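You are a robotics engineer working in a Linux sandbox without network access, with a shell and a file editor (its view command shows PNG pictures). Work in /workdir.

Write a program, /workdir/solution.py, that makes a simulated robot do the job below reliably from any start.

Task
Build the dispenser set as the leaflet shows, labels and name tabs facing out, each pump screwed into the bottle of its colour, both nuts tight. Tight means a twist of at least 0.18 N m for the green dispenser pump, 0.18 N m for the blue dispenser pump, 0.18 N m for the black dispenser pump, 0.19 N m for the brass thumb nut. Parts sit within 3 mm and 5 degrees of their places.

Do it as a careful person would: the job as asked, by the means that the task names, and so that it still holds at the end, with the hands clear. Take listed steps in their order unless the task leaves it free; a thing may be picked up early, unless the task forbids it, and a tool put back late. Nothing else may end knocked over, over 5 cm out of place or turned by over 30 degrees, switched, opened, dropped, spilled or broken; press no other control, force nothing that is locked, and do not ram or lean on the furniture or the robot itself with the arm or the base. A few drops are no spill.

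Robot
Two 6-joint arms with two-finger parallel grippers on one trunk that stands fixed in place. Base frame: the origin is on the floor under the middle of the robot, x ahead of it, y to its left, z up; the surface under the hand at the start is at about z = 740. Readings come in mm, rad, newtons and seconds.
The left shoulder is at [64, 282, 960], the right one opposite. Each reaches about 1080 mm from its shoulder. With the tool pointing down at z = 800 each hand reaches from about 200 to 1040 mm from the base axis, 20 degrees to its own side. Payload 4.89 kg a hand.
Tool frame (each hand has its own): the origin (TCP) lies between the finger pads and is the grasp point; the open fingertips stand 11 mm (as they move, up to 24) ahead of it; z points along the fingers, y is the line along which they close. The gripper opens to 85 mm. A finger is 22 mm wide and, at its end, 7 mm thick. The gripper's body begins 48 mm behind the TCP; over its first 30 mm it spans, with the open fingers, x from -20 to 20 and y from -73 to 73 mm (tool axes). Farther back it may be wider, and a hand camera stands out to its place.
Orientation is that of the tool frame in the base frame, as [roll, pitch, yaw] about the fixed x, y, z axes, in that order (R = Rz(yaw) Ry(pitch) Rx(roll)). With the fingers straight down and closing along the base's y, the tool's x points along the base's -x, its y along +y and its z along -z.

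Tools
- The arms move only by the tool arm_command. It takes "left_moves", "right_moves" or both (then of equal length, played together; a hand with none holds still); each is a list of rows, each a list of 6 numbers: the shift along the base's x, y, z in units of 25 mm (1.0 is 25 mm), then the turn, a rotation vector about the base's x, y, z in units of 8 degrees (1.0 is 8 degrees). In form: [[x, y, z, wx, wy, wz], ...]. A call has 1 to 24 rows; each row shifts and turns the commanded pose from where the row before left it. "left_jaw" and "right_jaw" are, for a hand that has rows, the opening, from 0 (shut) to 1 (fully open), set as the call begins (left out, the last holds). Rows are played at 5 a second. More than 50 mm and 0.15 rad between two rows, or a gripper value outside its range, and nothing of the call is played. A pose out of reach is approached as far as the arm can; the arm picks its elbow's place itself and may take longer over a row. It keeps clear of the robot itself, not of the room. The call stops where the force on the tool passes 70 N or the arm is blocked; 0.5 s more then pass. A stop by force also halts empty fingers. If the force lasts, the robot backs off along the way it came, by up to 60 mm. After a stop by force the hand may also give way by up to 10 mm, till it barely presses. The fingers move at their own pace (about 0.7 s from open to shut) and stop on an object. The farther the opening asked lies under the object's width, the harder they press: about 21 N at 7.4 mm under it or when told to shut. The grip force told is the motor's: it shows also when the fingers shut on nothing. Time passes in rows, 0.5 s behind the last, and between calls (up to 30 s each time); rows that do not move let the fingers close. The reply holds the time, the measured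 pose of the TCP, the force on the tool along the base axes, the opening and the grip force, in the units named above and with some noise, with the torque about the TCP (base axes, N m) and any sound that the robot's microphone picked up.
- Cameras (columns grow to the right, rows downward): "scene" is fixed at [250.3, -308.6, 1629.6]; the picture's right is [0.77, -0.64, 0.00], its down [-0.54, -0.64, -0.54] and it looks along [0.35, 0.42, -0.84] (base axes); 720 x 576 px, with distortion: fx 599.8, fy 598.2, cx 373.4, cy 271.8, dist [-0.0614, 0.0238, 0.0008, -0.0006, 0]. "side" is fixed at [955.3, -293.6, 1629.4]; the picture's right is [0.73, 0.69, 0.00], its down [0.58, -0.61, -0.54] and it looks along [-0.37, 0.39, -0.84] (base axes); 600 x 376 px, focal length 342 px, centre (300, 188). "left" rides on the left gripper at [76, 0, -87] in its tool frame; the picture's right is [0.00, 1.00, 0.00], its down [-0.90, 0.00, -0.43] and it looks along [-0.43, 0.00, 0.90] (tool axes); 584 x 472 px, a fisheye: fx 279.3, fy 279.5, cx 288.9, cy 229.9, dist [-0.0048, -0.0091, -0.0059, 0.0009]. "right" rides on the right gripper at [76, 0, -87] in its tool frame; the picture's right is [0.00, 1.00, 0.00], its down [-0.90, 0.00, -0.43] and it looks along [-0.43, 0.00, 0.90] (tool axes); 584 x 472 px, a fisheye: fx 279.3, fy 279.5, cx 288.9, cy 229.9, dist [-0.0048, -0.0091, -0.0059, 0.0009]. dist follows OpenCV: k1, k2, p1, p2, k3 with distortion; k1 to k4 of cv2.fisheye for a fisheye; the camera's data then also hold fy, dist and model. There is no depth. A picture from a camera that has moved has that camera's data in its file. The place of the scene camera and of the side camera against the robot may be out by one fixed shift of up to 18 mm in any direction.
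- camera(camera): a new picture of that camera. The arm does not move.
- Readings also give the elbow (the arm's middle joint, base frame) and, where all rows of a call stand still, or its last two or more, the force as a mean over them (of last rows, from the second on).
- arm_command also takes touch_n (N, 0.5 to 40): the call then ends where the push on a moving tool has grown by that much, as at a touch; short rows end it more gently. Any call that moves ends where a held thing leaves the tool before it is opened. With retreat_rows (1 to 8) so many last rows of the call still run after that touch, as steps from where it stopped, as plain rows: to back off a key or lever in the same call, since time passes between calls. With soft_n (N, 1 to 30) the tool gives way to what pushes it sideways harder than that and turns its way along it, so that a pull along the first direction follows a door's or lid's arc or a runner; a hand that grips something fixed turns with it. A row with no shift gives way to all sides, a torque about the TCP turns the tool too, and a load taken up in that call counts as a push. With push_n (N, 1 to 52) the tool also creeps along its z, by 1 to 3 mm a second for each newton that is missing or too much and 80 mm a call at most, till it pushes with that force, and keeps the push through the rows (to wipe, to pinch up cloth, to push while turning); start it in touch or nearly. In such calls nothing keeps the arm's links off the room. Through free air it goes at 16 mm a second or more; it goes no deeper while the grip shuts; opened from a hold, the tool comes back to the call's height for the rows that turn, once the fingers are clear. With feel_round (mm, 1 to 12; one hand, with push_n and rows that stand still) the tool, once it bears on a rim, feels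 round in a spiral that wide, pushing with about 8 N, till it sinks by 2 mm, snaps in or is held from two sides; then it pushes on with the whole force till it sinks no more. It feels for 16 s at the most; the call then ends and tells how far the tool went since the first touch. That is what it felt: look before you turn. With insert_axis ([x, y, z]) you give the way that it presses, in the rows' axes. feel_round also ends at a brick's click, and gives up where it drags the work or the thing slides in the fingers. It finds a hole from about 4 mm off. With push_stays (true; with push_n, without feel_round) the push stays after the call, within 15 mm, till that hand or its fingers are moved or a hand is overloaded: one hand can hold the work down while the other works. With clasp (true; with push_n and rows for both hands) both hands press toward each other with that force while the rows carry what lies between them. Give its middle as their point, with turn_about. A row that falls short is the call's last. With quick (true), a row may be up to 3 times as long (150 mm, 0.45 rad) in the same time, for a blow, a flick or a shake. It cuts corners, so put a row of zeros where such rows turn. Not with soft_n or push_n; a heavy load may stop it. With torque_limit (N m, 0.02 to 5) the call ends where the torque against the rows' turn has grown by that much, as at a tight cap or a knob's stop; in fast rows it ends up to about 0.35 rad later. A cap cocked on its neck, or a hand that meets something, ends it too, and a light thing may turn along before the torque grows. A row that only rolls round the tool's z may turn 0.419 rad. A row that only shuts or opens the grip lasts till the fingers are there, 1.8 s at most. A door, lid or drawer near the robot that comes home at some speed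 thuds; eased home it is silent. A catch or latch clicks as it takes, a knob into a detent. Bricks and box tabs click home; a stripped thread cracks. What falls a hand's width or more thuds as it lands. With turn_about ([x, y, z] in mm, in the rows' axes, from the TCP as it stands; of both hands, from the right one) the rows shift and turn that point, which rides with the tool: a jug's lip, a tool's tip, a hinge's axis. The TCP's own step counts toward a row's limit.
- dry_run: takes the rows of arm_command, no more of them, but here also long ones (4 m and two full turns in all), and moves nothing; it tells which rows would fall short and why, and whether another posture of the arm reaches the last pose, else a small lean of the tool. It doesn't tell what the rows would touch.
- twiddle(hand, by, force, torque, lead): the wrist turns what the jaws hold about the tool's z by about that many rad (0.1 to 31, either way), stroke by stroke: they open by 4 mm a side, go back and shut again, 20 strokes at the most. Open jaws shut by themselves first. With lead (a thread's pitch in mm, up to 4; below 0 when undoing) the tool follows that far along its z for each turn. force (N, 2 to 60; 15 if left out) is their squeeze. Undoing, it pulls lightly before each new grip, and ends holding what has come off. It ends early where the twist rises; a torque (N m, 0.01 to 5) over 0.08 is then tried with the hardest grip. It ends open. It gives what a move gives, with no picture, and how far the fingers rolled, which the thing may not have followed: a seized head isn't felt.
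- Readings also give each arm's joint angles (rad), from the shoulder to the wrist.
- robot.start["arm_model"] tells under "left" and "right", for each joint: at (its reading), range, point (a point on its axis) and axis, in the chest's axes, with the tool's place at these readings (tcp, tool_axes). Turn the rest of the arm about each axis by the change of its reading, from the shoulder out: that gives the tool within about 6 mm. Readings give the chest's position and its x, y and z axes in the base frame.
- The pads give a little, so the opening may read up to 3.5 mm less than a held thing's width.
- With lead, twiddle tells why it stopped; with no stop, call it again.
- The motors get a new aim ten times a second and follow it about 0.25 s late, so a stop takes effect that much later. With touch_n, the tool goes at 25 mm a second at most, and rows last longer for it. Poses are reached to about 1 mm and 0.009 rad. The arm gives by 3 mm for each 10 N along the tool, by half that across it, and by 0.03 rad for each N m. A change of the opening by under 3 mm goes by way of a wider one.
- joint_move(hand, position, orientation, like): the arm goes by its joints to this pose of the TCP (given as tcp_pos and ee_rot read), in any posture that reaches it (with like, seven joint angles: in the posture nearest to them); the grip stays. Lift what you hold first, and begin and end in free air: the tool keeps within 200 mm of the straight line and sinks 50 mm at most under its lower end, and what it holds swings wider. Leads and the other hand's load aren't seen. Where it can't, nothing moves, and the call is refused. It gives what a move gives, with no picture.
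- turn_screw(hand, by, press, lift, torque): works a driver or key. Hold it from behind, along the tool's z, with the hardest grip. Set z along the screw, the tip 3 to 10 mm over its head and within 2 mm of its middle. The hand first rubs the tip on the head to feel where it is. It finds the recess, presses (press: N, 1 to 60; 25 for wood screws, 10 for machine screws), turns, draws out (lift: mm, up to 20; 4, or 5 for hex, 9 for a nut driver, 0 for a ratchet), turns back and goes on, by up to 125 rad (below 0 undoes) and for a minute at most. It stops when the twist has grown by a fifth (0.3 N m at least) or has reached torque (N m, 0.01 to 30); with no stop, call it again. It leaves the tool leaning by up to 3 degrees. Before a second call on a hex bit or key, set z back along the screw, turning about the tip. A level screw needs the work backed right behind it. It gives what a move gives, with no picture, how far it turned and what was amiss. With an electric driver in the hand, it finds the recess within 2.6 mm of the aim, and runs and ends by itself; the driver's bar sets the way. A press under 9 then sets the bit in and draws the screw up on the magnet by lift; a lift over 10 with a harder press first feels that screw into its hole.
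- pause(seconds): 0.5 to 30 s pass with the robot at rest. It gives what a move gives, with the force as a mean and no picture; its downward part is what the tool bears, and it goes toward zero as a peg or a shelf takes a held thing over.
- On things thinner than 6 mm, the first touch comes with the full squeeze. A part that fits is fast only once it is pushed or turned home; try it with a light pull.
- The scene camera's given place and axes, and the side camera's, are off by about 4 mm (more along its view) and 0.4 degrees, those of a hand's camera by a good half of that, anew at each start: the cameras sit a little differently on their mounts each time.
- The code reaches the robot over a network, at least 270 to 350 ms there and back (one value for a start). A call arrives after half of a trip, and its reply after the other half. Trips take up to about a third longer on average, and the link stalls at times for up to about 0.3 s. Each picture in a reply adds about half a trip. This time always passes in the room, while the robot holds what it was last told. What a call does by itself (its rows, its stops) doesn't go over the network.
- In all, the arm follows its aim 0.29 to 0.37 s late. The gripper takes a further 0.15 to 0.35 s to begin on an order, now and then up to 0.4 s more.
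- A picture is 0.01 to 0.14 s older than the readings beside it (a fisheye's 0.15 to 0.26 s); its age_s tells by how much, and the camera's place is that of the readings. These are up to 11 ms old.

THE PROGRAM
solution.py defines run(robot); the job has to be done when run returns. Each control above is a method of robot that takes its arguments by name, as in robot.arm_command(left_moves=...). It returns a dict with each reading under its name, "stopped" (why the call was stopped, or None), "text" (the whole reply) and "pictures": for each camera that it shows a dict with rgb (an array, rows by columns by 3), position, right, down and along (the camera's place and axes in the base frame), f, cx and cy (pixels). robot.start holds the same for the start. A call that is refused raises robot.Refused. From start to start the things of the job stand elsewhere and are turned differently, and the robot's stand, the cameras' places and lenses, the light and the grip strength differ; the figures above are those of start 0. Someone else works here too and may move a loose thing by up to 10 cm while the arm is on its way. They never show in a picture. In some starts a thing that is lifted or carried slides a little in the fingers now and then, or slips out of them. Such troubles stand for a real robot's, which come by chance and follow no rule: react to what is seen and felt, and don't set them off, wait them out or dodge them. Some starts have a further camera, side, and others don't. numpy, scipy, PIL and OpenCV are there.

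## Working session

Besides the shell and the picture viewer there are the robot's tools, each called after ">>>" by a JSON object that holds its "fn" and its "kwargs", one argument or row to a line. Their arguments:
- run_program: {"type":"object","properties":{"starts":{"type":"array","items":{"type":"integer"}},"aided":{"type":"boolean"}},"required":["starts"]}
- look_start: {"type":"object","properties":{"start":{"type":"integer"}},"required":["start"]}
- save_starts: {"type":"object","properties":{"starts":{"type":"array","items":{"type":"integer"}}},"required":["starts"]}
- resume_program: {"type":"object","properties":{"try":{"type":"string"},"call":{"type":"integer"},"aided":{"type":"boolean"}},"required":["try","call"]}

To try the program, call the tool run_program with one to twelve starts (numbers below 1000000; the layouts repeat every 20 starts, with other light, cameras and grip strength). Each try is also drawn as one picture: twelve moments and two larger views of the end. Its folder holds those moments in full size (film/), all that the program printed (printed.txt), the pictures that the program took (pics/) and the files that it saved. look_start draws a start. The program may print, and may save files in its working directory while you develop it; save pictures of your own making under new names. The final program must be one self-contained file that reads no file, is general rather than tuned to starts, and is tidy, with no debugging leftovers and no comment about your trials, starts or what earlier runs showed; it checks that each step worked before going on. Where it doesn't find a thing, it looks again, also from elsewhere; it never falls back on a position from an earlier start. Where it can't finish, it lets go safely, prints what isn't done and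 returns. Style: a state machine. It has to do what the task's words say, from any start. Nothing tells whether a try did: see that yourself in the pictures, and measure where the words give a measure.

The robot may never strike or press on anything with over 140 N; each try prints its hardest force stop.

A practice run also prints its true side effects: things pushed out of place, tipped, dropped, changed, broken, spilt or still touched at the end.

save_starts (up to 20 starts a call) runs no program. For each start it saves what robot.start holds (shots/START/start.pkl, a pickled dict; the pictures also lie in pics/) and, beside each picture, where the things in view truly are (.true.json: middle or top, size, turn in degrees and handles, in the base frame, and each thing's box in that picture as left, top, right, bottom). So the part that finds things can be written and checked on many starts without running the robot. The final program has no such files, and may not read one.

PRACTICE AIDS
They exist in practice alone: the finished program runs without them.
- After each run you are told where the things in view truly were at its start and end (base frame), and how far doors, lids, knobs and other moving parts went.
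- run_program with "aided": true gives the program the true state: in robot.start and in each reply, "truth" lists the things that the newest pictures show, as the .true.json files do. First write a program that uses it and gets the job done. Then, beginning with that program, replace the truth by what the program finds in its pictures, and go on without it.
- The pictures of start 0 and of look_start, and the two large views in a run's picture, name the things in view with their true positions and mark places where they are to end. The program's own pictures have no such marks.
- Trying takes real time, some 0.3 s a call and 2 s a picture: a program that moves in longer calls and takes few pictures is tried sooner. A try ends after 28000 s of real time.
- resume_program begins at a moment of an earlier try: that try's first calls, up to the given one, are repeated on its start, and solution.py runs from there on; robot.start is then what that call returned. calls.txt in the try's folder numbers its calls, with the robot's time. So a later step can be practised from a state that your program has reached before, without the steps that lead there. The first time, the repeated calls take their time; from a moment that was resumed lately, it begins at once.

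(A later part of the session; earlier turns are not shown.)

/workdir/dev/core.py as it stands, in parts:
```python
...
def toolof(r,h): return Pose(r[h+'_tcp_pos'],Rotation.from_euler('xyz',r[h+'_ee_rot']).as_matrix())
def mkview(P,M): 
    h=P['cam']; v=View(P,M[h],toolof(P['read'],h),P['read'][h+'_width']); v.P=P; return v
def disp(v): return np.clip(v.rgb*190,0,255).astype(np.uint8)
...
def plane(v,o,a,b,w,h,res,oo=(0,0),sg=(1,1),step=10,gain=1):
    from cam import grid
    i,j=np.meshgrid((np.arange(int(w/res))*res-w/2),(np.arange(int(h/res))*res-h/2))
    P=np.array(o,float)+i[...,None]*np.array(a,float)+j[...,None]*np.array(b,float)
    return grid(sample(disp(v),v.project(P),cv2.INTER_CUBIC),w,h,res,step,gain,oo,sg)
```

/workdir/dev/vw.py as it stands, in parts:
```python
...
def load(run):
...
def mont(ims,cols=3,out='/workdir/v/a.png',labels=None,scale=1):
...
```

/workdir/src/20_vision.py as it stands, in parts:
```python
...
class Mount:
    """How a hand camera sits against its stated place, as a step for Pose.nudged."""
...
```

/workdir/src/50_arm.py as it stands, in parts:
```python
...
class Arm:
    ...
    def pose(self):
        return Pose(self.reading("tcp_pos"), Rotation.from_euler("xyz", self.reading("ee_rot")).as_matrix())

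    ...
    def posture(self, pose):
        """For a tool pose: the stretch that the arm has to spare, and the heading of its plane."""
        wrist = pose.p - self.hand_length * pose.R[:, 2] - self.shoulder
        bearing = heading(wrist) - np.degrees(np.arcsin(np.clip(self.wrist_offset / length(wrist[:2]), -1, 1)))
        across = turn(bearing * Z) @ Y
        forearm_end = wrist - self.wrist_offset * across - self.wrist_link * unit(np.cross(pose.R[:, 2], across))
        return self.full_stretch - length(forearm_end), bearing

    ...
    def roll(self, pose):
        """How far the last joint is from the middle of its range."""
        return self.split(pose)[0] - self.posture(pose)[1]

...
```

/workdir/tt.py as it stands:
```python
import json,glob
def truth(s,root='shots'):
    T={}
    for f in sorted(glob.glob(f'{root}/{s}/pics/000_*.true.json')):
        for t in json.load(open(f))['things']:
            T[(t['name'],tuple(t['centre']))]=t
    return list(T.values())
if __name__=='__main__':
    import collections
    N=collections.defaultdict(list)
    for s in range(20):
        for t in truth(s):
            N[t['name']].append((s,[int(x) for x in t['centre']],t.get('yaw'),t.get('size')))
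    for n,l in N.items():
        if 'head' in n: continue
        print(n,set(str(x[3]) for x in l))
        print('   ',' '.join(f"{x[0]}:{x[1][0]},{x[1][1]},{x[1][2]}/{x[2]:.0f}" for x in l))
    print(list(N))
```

```bash
cd /workdir; dev/lg 009 | grep -vE "TRUTH (locking|stand|bar|drip|.*rack|leaf)" | cut -c1-170 | sed -E 's/\[-?3\.1[0-9]*,-?0[.0-9]*,/[/' | awk 'NR<22 || NR>75' | grep -vE "arm . [0-9]+ \[.*g 0\.[01] " | head -150
```

```text
#2 arm l 22 {left_jaw: 0.49} [508.3,-218.3,806.8] [2.096] w 42.0 g 0.0 F [0.2,0.5,0.5] T [0,0.01,0] 
#3 arm l 8 {touch_n: 5} [507.8,-218.5,766.6] [2.096] w 42.0 g 0.1 F [0.2,-0.3,0] T [0.01,0.01,0] 
#5 arm l 3 {left_jaw: 0.0} [507.6,-219.2,767.3] [2.096] w 0.0 g 21.2 F [-0.06,0,-0.21] T [0.01,-0.01,-0.02] 
#6 arm l 24 [650.6,-39.9,1000.5] [-2.239] w 0.0 g 21.0 F [0,0.1,-0.3] T [-0.06,-0.03,0.02] 
#7 arm l 20 [784.4,127.3,900.5] [-0.417] w 0.0 g 21.2 F [0.7,0,1] T [-0.02,0,0.04] 
#8 arm l 3 [784.5,127.9,900.7] [-0.419] w 0.0 g 21.2 F [0,-0.1,0.4] T [0.01,0.01,0] 
#9 arm l 3 [785.2,127.7,900.5] [-0.417] w 0.0 g 20.7 F [-1.1,0.8,-0.7] T [-0.02,-0.03,0] 
#11 shot 0 left hover
#12 arm l 5 {touch_n: 6} [784.7,127.4,894.9] [-0.419] w 0.0 g 21.3 F [-0.4,0.4,1.6] T [-0.02,0.01,0.02] STOP5 
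#13 arm l 5 {touch_n: 6} [784.6,127.4,894.9] [-0.419] w 0.0 g 20.6 F [1.1,0.4,1.3] T [-0.01,-0.01,-0.01] STOP3 
#14 arm l 15 {torque_limit: 0.1} [785,127.3,894.9] [-0.007] w 0.0 g 16.2 F [-0.7,0.6,5.9] T [-0.01,0,0.02] 
#15 arm l 3 {left_jaw: 0.45} [785,127.3,894.9] [-0.01] w 38.1 g 0.1 F [0.09,0.02,0.29] T [0.02,0.03,0.02] 
#17 arm l 3 {left_jaw: 0.0} [785.7,127.8,892.8] [-0.422] w 5.1 g 24.0 F [0.19,0.46,-0.18] T [-0.02,0.01,0.05] 
#18 arm l 15 {torque_limit: 0.1} [785.3,127.4,894.8] [-0.778] w 0.2 g 21.3 F [-0.2,1.6,3.5] T [0.07,0.01,0.03] STOP3 the held thing left the tool; the comman
#19 arm l 3 [785.3,127.3,894.8] [-0.811] w 0.2 g 20.8 F [0.03,0.28,0] T [-0.01,0,0] 
#20 arm l 3 [785.3,127.3,894.8] [-0.869] w 0.2 g 20.8 F [-0.07,0.22,0.19] T [-0.02,-0.02,0.02] 
#21 arm l 3 [785.3,127.3,894.9] [-0.92] w 0.2 g 20.9 F [-0.49,0.15,-0.17] T [-0.01,0.03,-0.01] 
#22 arm l 3 [785.3,127.3,894.9] [-0.972] w 0.2 g 21.1 F [-0.16,-0.13,-0.09] T [0,-0.01,0] 
#70 arm r 3 {right_jaw: 0.47} [784.9,-71.5,889.6] [1.84] w 40.9 g 0.0 F [-0.01,0.07,-0.01] T [-0.02,0.01,-0.01] 
#73 arm r 11 {touch_n: 5} [784.9,-71.6,889.5] [-1.571] w 40.9 g 0.1 F [1.2,0.7,-0.3] T [0.04,-0.02,-0.03] 
#74 arm r 3 {right_jaw: 0.0} [784.9,-71.6,889.9] [-1.571] w 28.6 g 25.9 F [-0.16,-0.25,0.38] T [0.02,0.05,0] 
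#75 arm r 24 {torque_limit: 0.1} [784.5,-71.5,889.4] [-2.477] w 28.6 g 25.9 F [-0.1,0.4,0.6] T [0.01,0.03,-0.01] STOP15 the torque grew by the amount asked; the c
#75 TRUTH lotion bottle [785,-71,810] -112.0 0 [746,874]
#75 TRUTH black pump [785,-71,818] -93.0 0 [753,882]
#76 arm r 3 [784.4,-71.4,889.4] [-2.526] w 28.6 g 25.8 F [-0.37,-0.01,-0.08] T [0.01,0,0.06] 
#76 TRUTH lotion bottle [785,-71,810] -114.0 0 [746,874]
#76 TRUTH black pump [785,-71,818] -96.0 0 [753,882]
#77 arm r 3 [784.4,-71.4,889.4] [-2.574] w 28.6 g 25.3 F [-0.08,-0.05,-0.06] T [0.01,0,0.15] 
#77 TRUTH lotion bottle [785,-71,810] -115.0 0 [746,874]
#77 TRUTH black pump [785,-71,818] -99.0 0 [753,882]
#78 arm r 3 [784.3,-71.6,889.3] [-2.627] w 28.6 g 25.9 F [0.04,-0.22,0.26] T [0,0.01,0.22] 
#78 TRUTH lotion bottle [785,-71,810] -115.0 0 [746,874]
#78 TRUTH black pump [785,-71,818] -101.0 0 [753,882]
#79 arm r 3 [784.3,-71.5,889.3] [-2.676] w 28.6 g 26.8 F [-0.23,0.04,-0.16] T [0.02,0.01,0.22] 
#79 TRUTH lotion bottle [785,-71,810] -115.0 0 [746,874]
#79 TRUTH black pump [785,-71,817] -104.0 0 [753,882]
#80 arm r 3 [784.5,-71.6,889.3] [-2.728] w 28.6 g 25.8 F [-0.69,0.02,-0.07] T [0.04,-0.01,0.28] 
#80 TRUTH lotion bottle [785,-71,810] -116.0 0 [746,874]
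#80 TRUTH black pump [785,-71,817] -107.0 0 [753,882]
#81 arm r 3 [784.4,-71.5,889.3] [-2.78] w 28.6 g 25.9 F [-0.23,0.24,0.22] T [0,-0.02,0.31] 
#81 TRUTH lotion bottle [785,-71,810] -116.0 0 [746,874]
#81 TRUTH black pump [785,-71,817] -110.0 0 [753,882]
#82 arm r 3 {right_jaw: 0.47} [784.4,-71.5,889.2] [-2.789] w 40.3 g 0.0 F [-0.17,-0.09,0.07] T [0,-0.03,-0.02] 
#83 TRUTH lotion bottle [785,-71,810] -114.0 0 [746,874]
#83 TRUTH black pump [785,-71,817] -108.0 0 [753,882]
#84 arm r 21 {right_jaw: 0.47} [653.5,-275.4,940] [1.572] w 40.3 g 0.1 F [0.3,0,0.6] T [0,-0.01,0.02] 
#85 arm r 11 {touch_n: 5} [654.9,-274.7,884.4] [1.572] w 40.3 g 0.1 F [-0.4,0,0.2] T [0,0,0.02] 
#86 arm r 3 {right_jaw: 0.0} [654.9,-274.7,884.3] [1.572] w 27.7 g 25.8 F [0.22,-0.2,-0.01] T [-0.02,0.01,0.02] 
#87 arm r 24 [681.5,-181.9,1021.1] [-2.486] w 27.7 g 25.6 F [-0.3,-0.8,-0.1] T [0,-0.01,0.01] 
#88 arm r 23 [785.6,1.1,1023.6] [-0.526] w 27.7 g 25.5 F [-0.1,-0.2,0.2] T [0,0.01,-0.01] 
#90 shot 5 right hover
#91 arm r 23 {touch_n: 4} [786.2,1.6,909.7] [-0.526] w 27.7 g 25.4 F [1.1,0.4,0.1] T [0.02,0.01,0.02] 
#92 arm r 3 [785.8,-0.1,910.5] [-0.526] w 27.7 g 25.5 F [0.1,0.4,-0.3] T [-0.01,0.01,0] 
#93 arm r 3 [785.2,-0,909.8] [-0.526] w 27.7 g 25.8 F [-1,-0.4,0.2] T [0,0,-0.04] 
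#94 arm r 9 {touch_n: 4} [785.1,0.4,895.2] [-0.526] w 27.7 g 25.5 F [1.2,0.7,0.2] T [-0.02,0.01,0.02] STOP8 
#95 arm r 1 [785.1,0.4,895.1] [-0.526] w 27.7 g 25.7 F [0.2,-0.5,3.1] T [0,0.04,-0.01] 
#97 shot 6 left obs
#97 TRUTH conditioner bottle [785,0,810] -88.0 0 [746,874]
#97 TRUTH blue pump [785,0,822] 150.0 0 [758,887]
#98 arm r 9 {torque_limit: 0.1} [784.3,0.5,893.9] [2.885] w 27.7 g 26.0 F [0.2,-0.3,3] T [0,0,0.05] 
#98 TRUTH conditioner bottle [785,0,810] -106.0 0 [746,874]
#98 TRUTH blue pump [785,0,821] -15.0 0 [756,885]
#99 arm r 3 {right_jaw: 0.47} [784.2,0.4,893.9] [2.882] w 40.3 g 0.0 F [-0.1,0.2,0.26] T [0,0.01,-0.03] 
#102 arm r 11 {touch_n: 5} [785.5,-0.2,891.9] [-0.522] w 40.3 g 0.1 F [-0.2,-0.3,0.6] T [-0.01,0.01,0] 
#103 arm r 3 {right_jaw: 0.0} [785.6,-0.3,892.2] [-0.522] w 28.8 g 25.5 F [-0.09,0.1,0.05] T [-0.05,0,0.01] 
#104 arm r 9 {torque_limit: 0.1} [785.1,0,890.7] [2.885] w 28.8 g 25.8 F [-1.6,0.6,2.8] T [0.03,0.09,0.03] 
#104 TRUTH conditioner bottle [785,0,810] -114.0 0 [746,874]
#104 TRUTH blue pump [785,0,819] -180.0 0 [755,884]
#105 arm r 3 {right_jaw: 0.47} [784.9,0,890.7] [2.885] w 39.9 g 0.1 F [-0.19,0.19,0.03] T [0.04,0,0] 
#108 arm r 11 {touch_n: 5} [784.9,0,890.6] [-0.524] w 39.6 g 0.0 F [-0.1,-0.9,0.4] T [-0.02,0.02,0.03] 
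#109 arm r 3 {right_jaw: 0.0} [784.9,0,890.9] [-0.524] w 28.3 g 25.6 F [-0.14,0.02,0] T [0,0,0.02] 
#110 arm r 9 {torque_limit: 0.1} [785,0.2,889.6] [2.885] w 28.3 g 26.0 F [0.3,-0.3,3.2] T [0.01,0.01,0.01] 
#110 TRUTH conditioner bottle [785,0,810] -114.0 0 [746,874]
#110 TRUTH blue pump [785,0,818] 16.0 0 [753,882]
#111 arm r 3 {right_jaw: 0.47} [784.7,0.5,888.9] [2.885] w 41.1 g 0.0 F [0.26,0.12,0.62] T [-0.03,-0.01,0.03] 
#114 arm r 11 {touch_n: 5} [785,-0.2,889] [-0.52] w 41.1 g 0.1 F [0.5,0.3,-0.1] T [0,-0.02,-0.01] 
#115 arm r 3 {right_jaw: 0.0} [784.9,-0.2,889.3] [-0.52] w 28.1 g 25.8 F [-0.21,-0.26,0.3] T [-0.04,0.02,0] 
#116 arm r 24 {torque_limit: 0.1} [784.7,-0.7,888.8] [-1.475] w 28.1 g 25.5 F [-0.5,-1.1,-0.1] T [-0.05,0.09,0] STOP16 the torque grew by the amount asked; th
#116 TRUTH conditioner bottle [785,0,810] -111.0 0 [746,874]
#116 TRUTH blue pump [785,0,818] -34.0 0 [753,882]
#117 arm r 3 [784.5,-0.4,888.7] [-1.518] w 28.1 g 26.1 F [0.2,-0.12,0.29] T [0.01,-0.05,0.08] 
#117 TRUTH conditioner bottle [785,1,810] -113.0 0 [746,874]
#117 TRUTH blue pump [785,1,818] -36.0 0 [753,882]
#118 arm r 3 [784.6,-0.4,888.7] [-1.569] w 28.1 g 26.6 F [0.57,-0.34,0.05] T [0.02,0.04,0.17] 
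#118 TRUTH conditioner bottle [785,1,810] -115.0 0 [746,874]
#118 TRUTH blue pump [785,1,818] -39.0 0 [753,882]
#119 arm r 3 [784.6,-0.4,888.7] [-1.618] w 28.1 g 26.0 F [0.57,0.2,0.11] T [0.04,0.02,0.2] 
#119 TRUTH conditioner bottle [785,1,810] -115.0 0 [746,874]
#119 TRUTH blue pump [785,1,818] -42.0 0 [753,882]
#120 arm r 3 [784.3,-0.1,888.8] [-1.667] w 28.1 g 25.7 F [0.99,-0.28,0.33] T [-0.03,-0.03,0.23] 
#120 TRUTH conditioner bottle [785,1,810] -115.0 0 [746,874]
#120 TRUTH blue pump [785,1,818] -45.0 0 [753,882]
#121 arm r 3 [784.4,-0.1,888.7] [-1.721] w 28.1 g 25.4 F [0.59,-0.22,0.12] T [0.01,0.04,0.28] 
#121 TRUTH conditioner bottle [785,1,810] -115.0 0 [746,874]
#121 TRUTH blue pump [785,1,818] -48.0 0 [753,882]
#122 arm r 3 [784,-0.3,888.7] [-1.77] w 28.1 g 25.7 F [0.59,0.55,0.18] T [0.13,0.11,0.33] 
#122 TRUTH conditioner bottle [785,1,810] -116.0 0 [746,874]
#122 TRUTH blue pump [785,1,818] -51.0 1 [753,882]
#123 arm r 3 {right_jaw: 0.47} [784,-0.1,888.8] [-1.778] w 40.0 g 0.1 F [0.19,0.17,0.03] T [0.01,0.02,-0.02] 
#124 TRUTH conditioner bottle [785,0,810] -114.0 0 [746,874]
#124 TRUTH blue pump [785,0,818] -49.0 0 [753,882]
#126 arm l 13 {left_jaw: 0.8} [664.6,212.4,814.8] [3.116] w 68.1 g 0.1 F [-1,-0.2,-0.5] T [0,-0.02,0] 
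#127 arm l 8 {touch_n: 5} [664,212.6,775.4] [3.116] w 68.1 g 0.1 F [-0.2,-0.5,0.6] T [-0.01,-0.03,0.01] 
#129 arm l 3 {left_jaw: 0.0} [664.1,212.8,776.3] [3.115] w 53.9 g 25.8 F [0.14,0.75,1.63] T [0,0.02,0.02] 
#131 shot 7 left held
#131 TRUTH black name tab [667,213,759] -92.0 0 [745,773]
#132 arm l 14 [704.3,-72,812.7] [-3.133] w 53.9 g 25.3 F [0,0.7,0.4] T [0,0,-0.03] 
#133 arm l 2 [704.3,-72,805.6] [-3.133] w 53.9 g 25.6 F [0.1,0.3,-0.3] T [-0.02,0.01,-0.02] 
#135 shot 8 left hover
#135 TRUTH black name tab [707,-72,788] -90.0 0 [774,802]
#136 arm l 9 {touch_n: 5} [704.3,-71.9,794.5] [-3.133] w 53.9 g 25.4 F [0.6,1,0.6] T [0.03,-0.02,0.02] STOP6 
#136 TRUTH black name tab [707,-72,777] -90.0 0 [763,791]
#137 arm l 9 {touch_n: 12} [704.3,-71.9,794.5] [-3.133] w 53.9 g 25.6 F [-0.4,0,1.1] T [-0.01,-0.01,-0.04] STOP4 
#137 TRUTH black name tab [707,-72,777] -90.0 0 [763,791]
#139 shot 9 left in
#140 arm l 3 {left_jaw: 0.75} [704.2,-71.9,794.6] [-3.141] w 63.9 g 0.0 F [-0.15,0.04,0.21] T [-0.04,-0.01,0] 
#143 shot 10 left after
#143 TRUTH black name tab [707,-72,776] -90.0 0 [762,790]
#144 arm l 14 {left_jaw: 0.8} [704.4,212,816] [3.105] w 68.1 g 0.1 F [0.4,-0.7,-0.1] T [-0.02,-0.04,0.01] 
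#145 arm l 8 {touch_n: 5} [705.1,212.4,776.7] [3.105] w 68.1 g 0.0 F [-0.1,-0.4,-0.2] T [0.04,-0.02,0.02] 
#147 arm l 3 {left_jaw: 0.0} [704,212.1,776.4] [3.105] w 53.7 g 25.9 F [0.02,0.09,0.12] T [0.02,0.03,0.03] 
#149 shot 11 left held
#149 TRUTH green name tab [708,212,759] -92.0 0 [745,773]
#150 arm l 11 [704.5,72.5,813.9] [-3.14] w 53.7 g 25.7 F [0.5,0.7,-0.5] T [0.01,0.03,0] 
#151 arm l 2 [704.2,71.5,806.2] [3.141] w 53.7 g 25.7 F [-0.5,0,-0.6] T [0,-0.02,-0.01] 
#152 arm l 3 [704.3,72.2,806.3] [3.141] w 53.7 g 25.6 F [0.3,-0.5,0] T [-0.04,0.03,0.03] 
#154 shot 12 left hover
#154 TRUTH green name tab [708,72,789] -90.0 0 [775,803]
#155 arm l 9 {touch_n: 5} [704.7,72.1,803.5] [3.141] w 53.7 g 26.0 F [-0.5,-0.3,1.1] T [0.02,0.04,0] STOP4 
#155 TRUTH green name tab [708,72,786] -90.0 0 [772,800]
#156 arm l 9 {touch_n: 12} [704.3,71.9,803.2] [3.141] w 53.7 g 25.7 F [-0.9,-0.8,1.1] T [-0.01,0.03,0] STOP4 
#156 TRUTH green name tab [708,72,786] -90.0 0 [772,800]
#158 shot 13 left in
#159 arm l 3 {left_jaw: 0.75} [704.5,72,803.4] [3.141] w 64.0 g 0.1 F [-0.16,-0.06,-0.02] T [-0.03,-0.02,0] 
#160 arm l 1 [694.6,71.6,842.1] [3.141] w 64.0 g 0.2 F [0,0.1,-0.3] T [0,-0.01,-0.01] 
#162 shot 14 left after
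#162 TRUTH green name tab [707,72,776] -91.0 0 [762,790]
```

```bash
cd /workdir && cat > dev/t10.py <<'E'
from core import *
import os; os.chdir('/workdir'); sys.path.insert(0,'/workdir')
from tt import truth
BS={0:(785,0),2:(785,0),6:(785,0),15:(785,0),1:(685,0),3:(785,100),4:(685,100),18:(685,100),5:(685,50),13:(685,50),7:(785,-100),8:(785,-100),9:(635,50),10:(735,50),11:(635,0),12:(835,-50),14:(635,-100),16:(735,0),17:(785,50),19:(735,-50)}
if __name__=='__main__':
  for key in ('bottle','nut','black dispenser pump','green name','locking','trough'):
    print(key,' '.join(f"{s}:"+'|'.join(sorted(set(f"{t['centre'][0]-BS[s][0]:.0f},{t['centre'][1]-BS[s][1]:.0f}" for t in truth(s) if key in t['name'] and 'head' not in t['name']))) for s in range(20)))
  print({(t['name'],str(t['size'])) for s in range(20) for t in truth(s) if not any(k in t['name'] for k in('bottle','tab','nut'))})
  st=pickle.load(open('shots/6/start.pkl','rb'))
  class R: start=st
  print(np.array(st['arm_model']['left']['point']),np.array(st['arm_model']['left']['axis']))
  A={h:Arm(R,h) for h in('left','right')}
  print(vars(A['left']).keys(),A['left'].wrist_offset,A['right'].wrist_offset,A['left'].wrist_link,A['left'].hand_length,A['left'].full_stretch)
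  for P in load('008')[:13]:
    h=P['cam'];r=P['read'];p=toolof(r,h);q=np.array(r[h+'_joint angles'])
    print(h,np.round(A[h].posture(p),1),round(A[h].roll(p)),np.degrees(q).round(0),round(817.2-np.sqrt(425**2+392.2**2+2*425*392.2*np.cos(q[3]))))
  print({(t['name'],str(t['size']),str(t['centre'])) for r in('006','008','009') for P in load(r) for t in P['truth'] if any(k in t['name'] for k in('rack','rest','block','hold','stand','leaf'))})
E
python3 dev/t10.py
```

```text
bottle 0:-123,379|-230,344|50,181 1:-171,315|-323,115|6,213 2:-167,308|-41,342|-49,217 3:-172,341|-48,345|47,334 4:-19,240|-265,347|68,324 5:-92,241|23,199|59,289 6:-300,267|-73,301|33,329 7:-137,318|-45,346|114,360 8:-88,199|25,213|6,385 9:-101,309|-13,225|26,320 10:-17,194|-2,382|99,322 11:-63,201|-98,282|105,316 12:-23,229|-235,339|-7,315 13:-139,361|-40,211|7,335 14:-29,321|46,196|88,288 15:-117,325|1,234|26,369 16:-109,367|-36,204|3,333 17:-234,314|-52,387|48,283 18:-13,197|47,247|53,354 19:-61,311|39,213|81,285
nut 0:-26,-187|-263,-139 1:-173,-229|-254,-328 2:-169,-234|-171,-407 3:-241,-172|-260,-271 4:-261,-152|-290,-212 5:-156,-186|-245,-165 6:-258,-278|-277,-219 7:-136,-390|-34,-380 8:-303,14|-99,-370 9:-172,-197|-69,-182 10:-235,-327|-286,-283 11:-212,-218|-269,-186 12:-266,-143|-80,-192 13:-246,-247|-47,-203 14:-109,-407|-287,-333 15:-241,-368|-254,-250 16:-170,-362|-271,-152 17:-152,-380|-158,-191 18:-178,-431|-242,-288 19:-217,-196|-253,-280
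black dispenser pump 0:-61,-271 1:-75,-327 2:7,-290 3:-62,-265 4:-103,-255 5:-150,-346 6:-60,-275 7:-17,-274 8:-73,-259 9:-86,-282 10:8,-285 11:-44,-293 12:-63,-278 13:-70,-293 14:-44,-279 15:-50,-276 16:-55,-270 17:-83,-282 18:-70,-288 19:-26,-282
green name 0:-109,258 1:-184,218 2:-242,217 3:-210,201 4:-139,251 5:-200,215 6:-78,212 7:-228,223 8:-87,293 9:-240,202 10:-212,246 11:-242,186 12:-179,211 13:-158,223 14:-171,179 15:-229,219 16:-187,240 17:-110,255 18:-137,260 19:-203,223
locking 0:-170,-60 1:-165,-1 2:-158,0 3:-141,-13 4:-170,-9 5:-150,-7 6:-144,-31 7:-143,10 8:-149,13 9:-170,-6 10:-154,-104 11:-150,-42 12:-176,-66 13:-160,-1 14:-162,-51 15:-173,-15 16:-163,7 17:-158,16 18:-171,-5 19:-171,-9
trough 0:-258,10 1:-252,-3 2:-251,-31 3:-222,-22 4:-273,32 5:-286,53 6:-217,1 7:-253,1 8:-235,69 9:-275,-10 10:-265,-53 11:-226,-9 12:-269,14 13:-260,11 14:-264,-2 15:-265,31 16:-241,26 17:-254,11 18:-275,-3 19:-258,4Traceback (most recent call last):
  File "/workdir/dev/t10.py", line 8, in <module>
    print({(t['name'],str(t['size'])) for s in range(20) for t in truth(s) if not any(k in t['name'] for k in('bottle','tab','nut'))})
                          ~^^^^^^^^
KeyError: 'size'
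```

```bash
cd /workdir && cat > dev/t11.py <<'E'
from core import *
M={h:Mount() for h in('left','right')}
S=load('008'); v=mkview(S[0],M); v2=mkview(S[7],M); C=load('006'); A=load('007')
ims=[plane(v,[725,-275,855],X,-Y,260,160,.5,step=20),plane(v,[725,-275,742],X,-Y,260,160,.5,step=20),plane(mkview(A[6],M),[641,-31,754],Y,X,300,160,.5,step=20)]
ims+=[disp(mkview(C[i],M)) for i in (6,7,12)]
mont(ims,3)
E
python3 dev/t11.py
```

```text
(no output)
```

View /workdir/v/a.png

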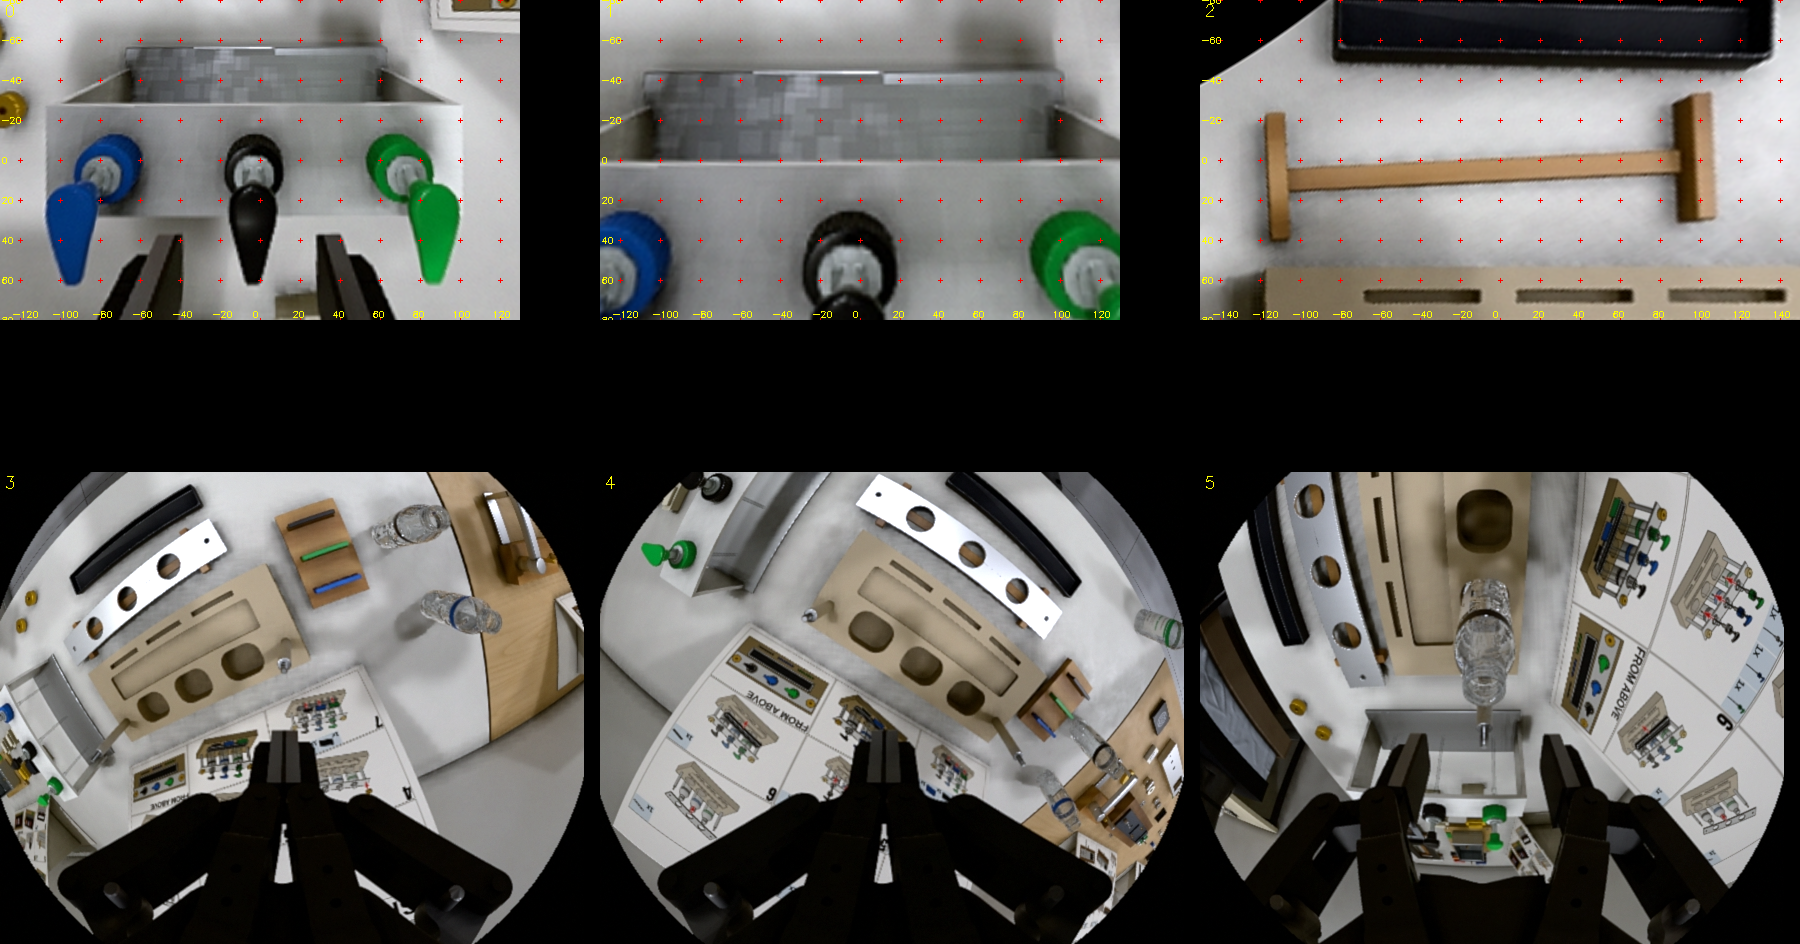

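```bash
cd /workdir && sed -i "s/t\['size'\]/t.get('size')/g" dev/t10.py && python3 dev/t10.py | tail -n +7; python3 - <<'E'
import sys; sys.path.insert(0,'/workdir/dev')
from vw import *
for r in('003','004'):
    try: print(r,[(i,P['cam'],P.get('tag')) for i,P in enumerate(load(r))])
    except Exception as e: print(r,e)
E
```

```text
{('blue dispenser pump head', 'None'), ('black dispenser pump', '[29.0, 28.0, 129.0]'), ('blue dispenser pump', '[29.0, 28.0, 129.0]'), ('black dispenser pump head', 'None'), ('drip trough', '[220.0, 36.0, 16.0]'), ('green dispenser pump', '[29.0, 28.0, 129.0]'), ('green dispenser pump head', 'None'), ('locking bar', '[286.0, 48.0, 4.0]')}
[[ 60.  420.    0. ]
 [ 34.8 284.3   0. ]
 [ 34.8 284.3   0. ]
 [142.3 397.6 416.4]
 [511.9 328.9 305.5]
 [488.7 204.  305.5]
 [587.1 185.8 205.5]] [[ 0.    0.   -1.  ]
 [ 0.18  0.98  0.  ]
 [ 0.    0.    0.  ]
 [ 0.18  0.98  0.  ]
 [-0.18 -0.98  0.  ]
 [ 0.98 -0.18 -0.  ]
 [ 0.    0.    1.  ]]
dict_keys(['robot', 'side', 'reply', 'aim', 'mount', 'shoulder', 'wrist_offset', 'wrist_link', 'hand_length', 'full_stretch']) -133.96426999999997 134.02032000000003 141.47013819177533 142.00003521126322 816.9577055507948
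right [273.9   1. ] -91 [  1.  28.   0.  83. 111.  90.  91.] 203
right [287.    0.9] -91 [  1.  32.   0.  87. 120.  90.  91.] 226
right [287.    0.9] -91 [  1.  32.   0.  87. 120.  90.  91.] 226
right [133.3  16. ] 134 [  16.   45.    0.   44.   89.   90. -134.] 59
left [284.  -16.9] -33 [ 13.  32.   0. 104. 175.  65. -28.] 315
left [284.  -16.9] -33 [ 13.  32.   0. 104. 175.  65. -28.] 315
left [284.  -16.9] -33 [ 13.  32.   0. 104. 175.  65. -28.] 315
right [153.1  16.1] 104 [  16.   46.    0.   54.  100.   90. -104.] 87
right [217.9  -3.9] 94 [ -7.  36.   0.  72. 106.  68. -98.] 156
right [228.8  -3.9] 94 [ -7.  40.   0.  77. 114.  68. -98.] 176
right [131.3  25. ] 5 [ 25.  42.   0.  58. 122.  88.  -5.] 102
right [140.7  25.1] 5 [ 25.  45.   0.  63. 130.  88.  -5.] 121
left [411.7 -20.1] 19 [ 21.  27.   0. 119. 163.  96.  19.] 399
{('bar rest', '[226.0, 64.0, 14.0]', '[641.0, -31.0, 747.0]'), ('leaflet', '[420.0, 193.0, 265.0]', '[956.0, -4.0, 873.0]'), ('tab block', '[72.0, 120.0, 14.0]', '[707.0, 212.0, 747.0]'), ('tab block', '[72.0, 120.0, 14.0]', '[707.0, 211.0, 747.0]'), ('pump rack', '[90.0, 210.0, 116.0]', '[725.0, -275.0, 798.0]'), ('tab block', '[72.0, 120.0, 14.0]', '[708.0, 211.0, 747.0]'), ('dispenser stand', '[292.0, 124.0, 131.0]', '[755.0, 0.0, 805.0]')}
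003 [(0, 'left', ''), (1, 'left', ''), (2, 'left', ''), (3, 'left', ''), (4, 'left', ''), (5, 'left', ''), (6, 'left', ''), (7, 'left', ''), (8, 'left', ''), (9, 'left', ''), (10, 'left', ''), (11, 'left', ''), (12, 'left', ''), (13, 'left', ''), (14, 'left', ''), (15, 'left', ''), (16, 'left', ''), (17, 'left', ''), (18, 'left', ''), (19, 'left', ''), (20, 'left', ''), (21, 'left', ''), (22, 'right', ''), (23, 'right', ''), (24, 'right', ''), (25, 'right', ''), (26, 'right', ''), (27, 'right', ''), (28, 'right', ''), (29, 'scene', ''), (30, 'side', '')]
004 [(0, 'right', ''), (1, 'right', ''), (2, 'right', ''), (3, 'left', ''), (4, 'right', '')]
```

```bash
cd /workdir && cat > dev/t11.py <<'E'
from core import *
M={h:Mount() for h in('left','right')}
S=load('004'); ims=[]
for P in S:
    o='left' if P['cam']=='right' else 'right'
    T=toolof(P['read'],o); v=mkview(P,M); v.rgb=np.sqrt(v.rgb)*1.3; e=T.inv().at(v.pose.p); print(e)
    a=T.R[:,0] if abs(e[1])>abs(e[0]) else T.R[:,1]
    off=[0,0,-100] if abs(e[1])>abs(e[0]) else [80 if e[0]>0 else -45,0,-100]
    ims.append(plane(v,T.at(off),a,T.R[:,2],240,300,.7,step=20))
mont(ims,5)
E
python3 dev/t11.py
```

```text
[  -2.21 -408.94  -69.16]
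[411.05   2.35 -71.25]
[410.94  -1.43 -69.47]
[-83.17   0.65 210.  ]
[409.8   -0.99 -69.  ]
```

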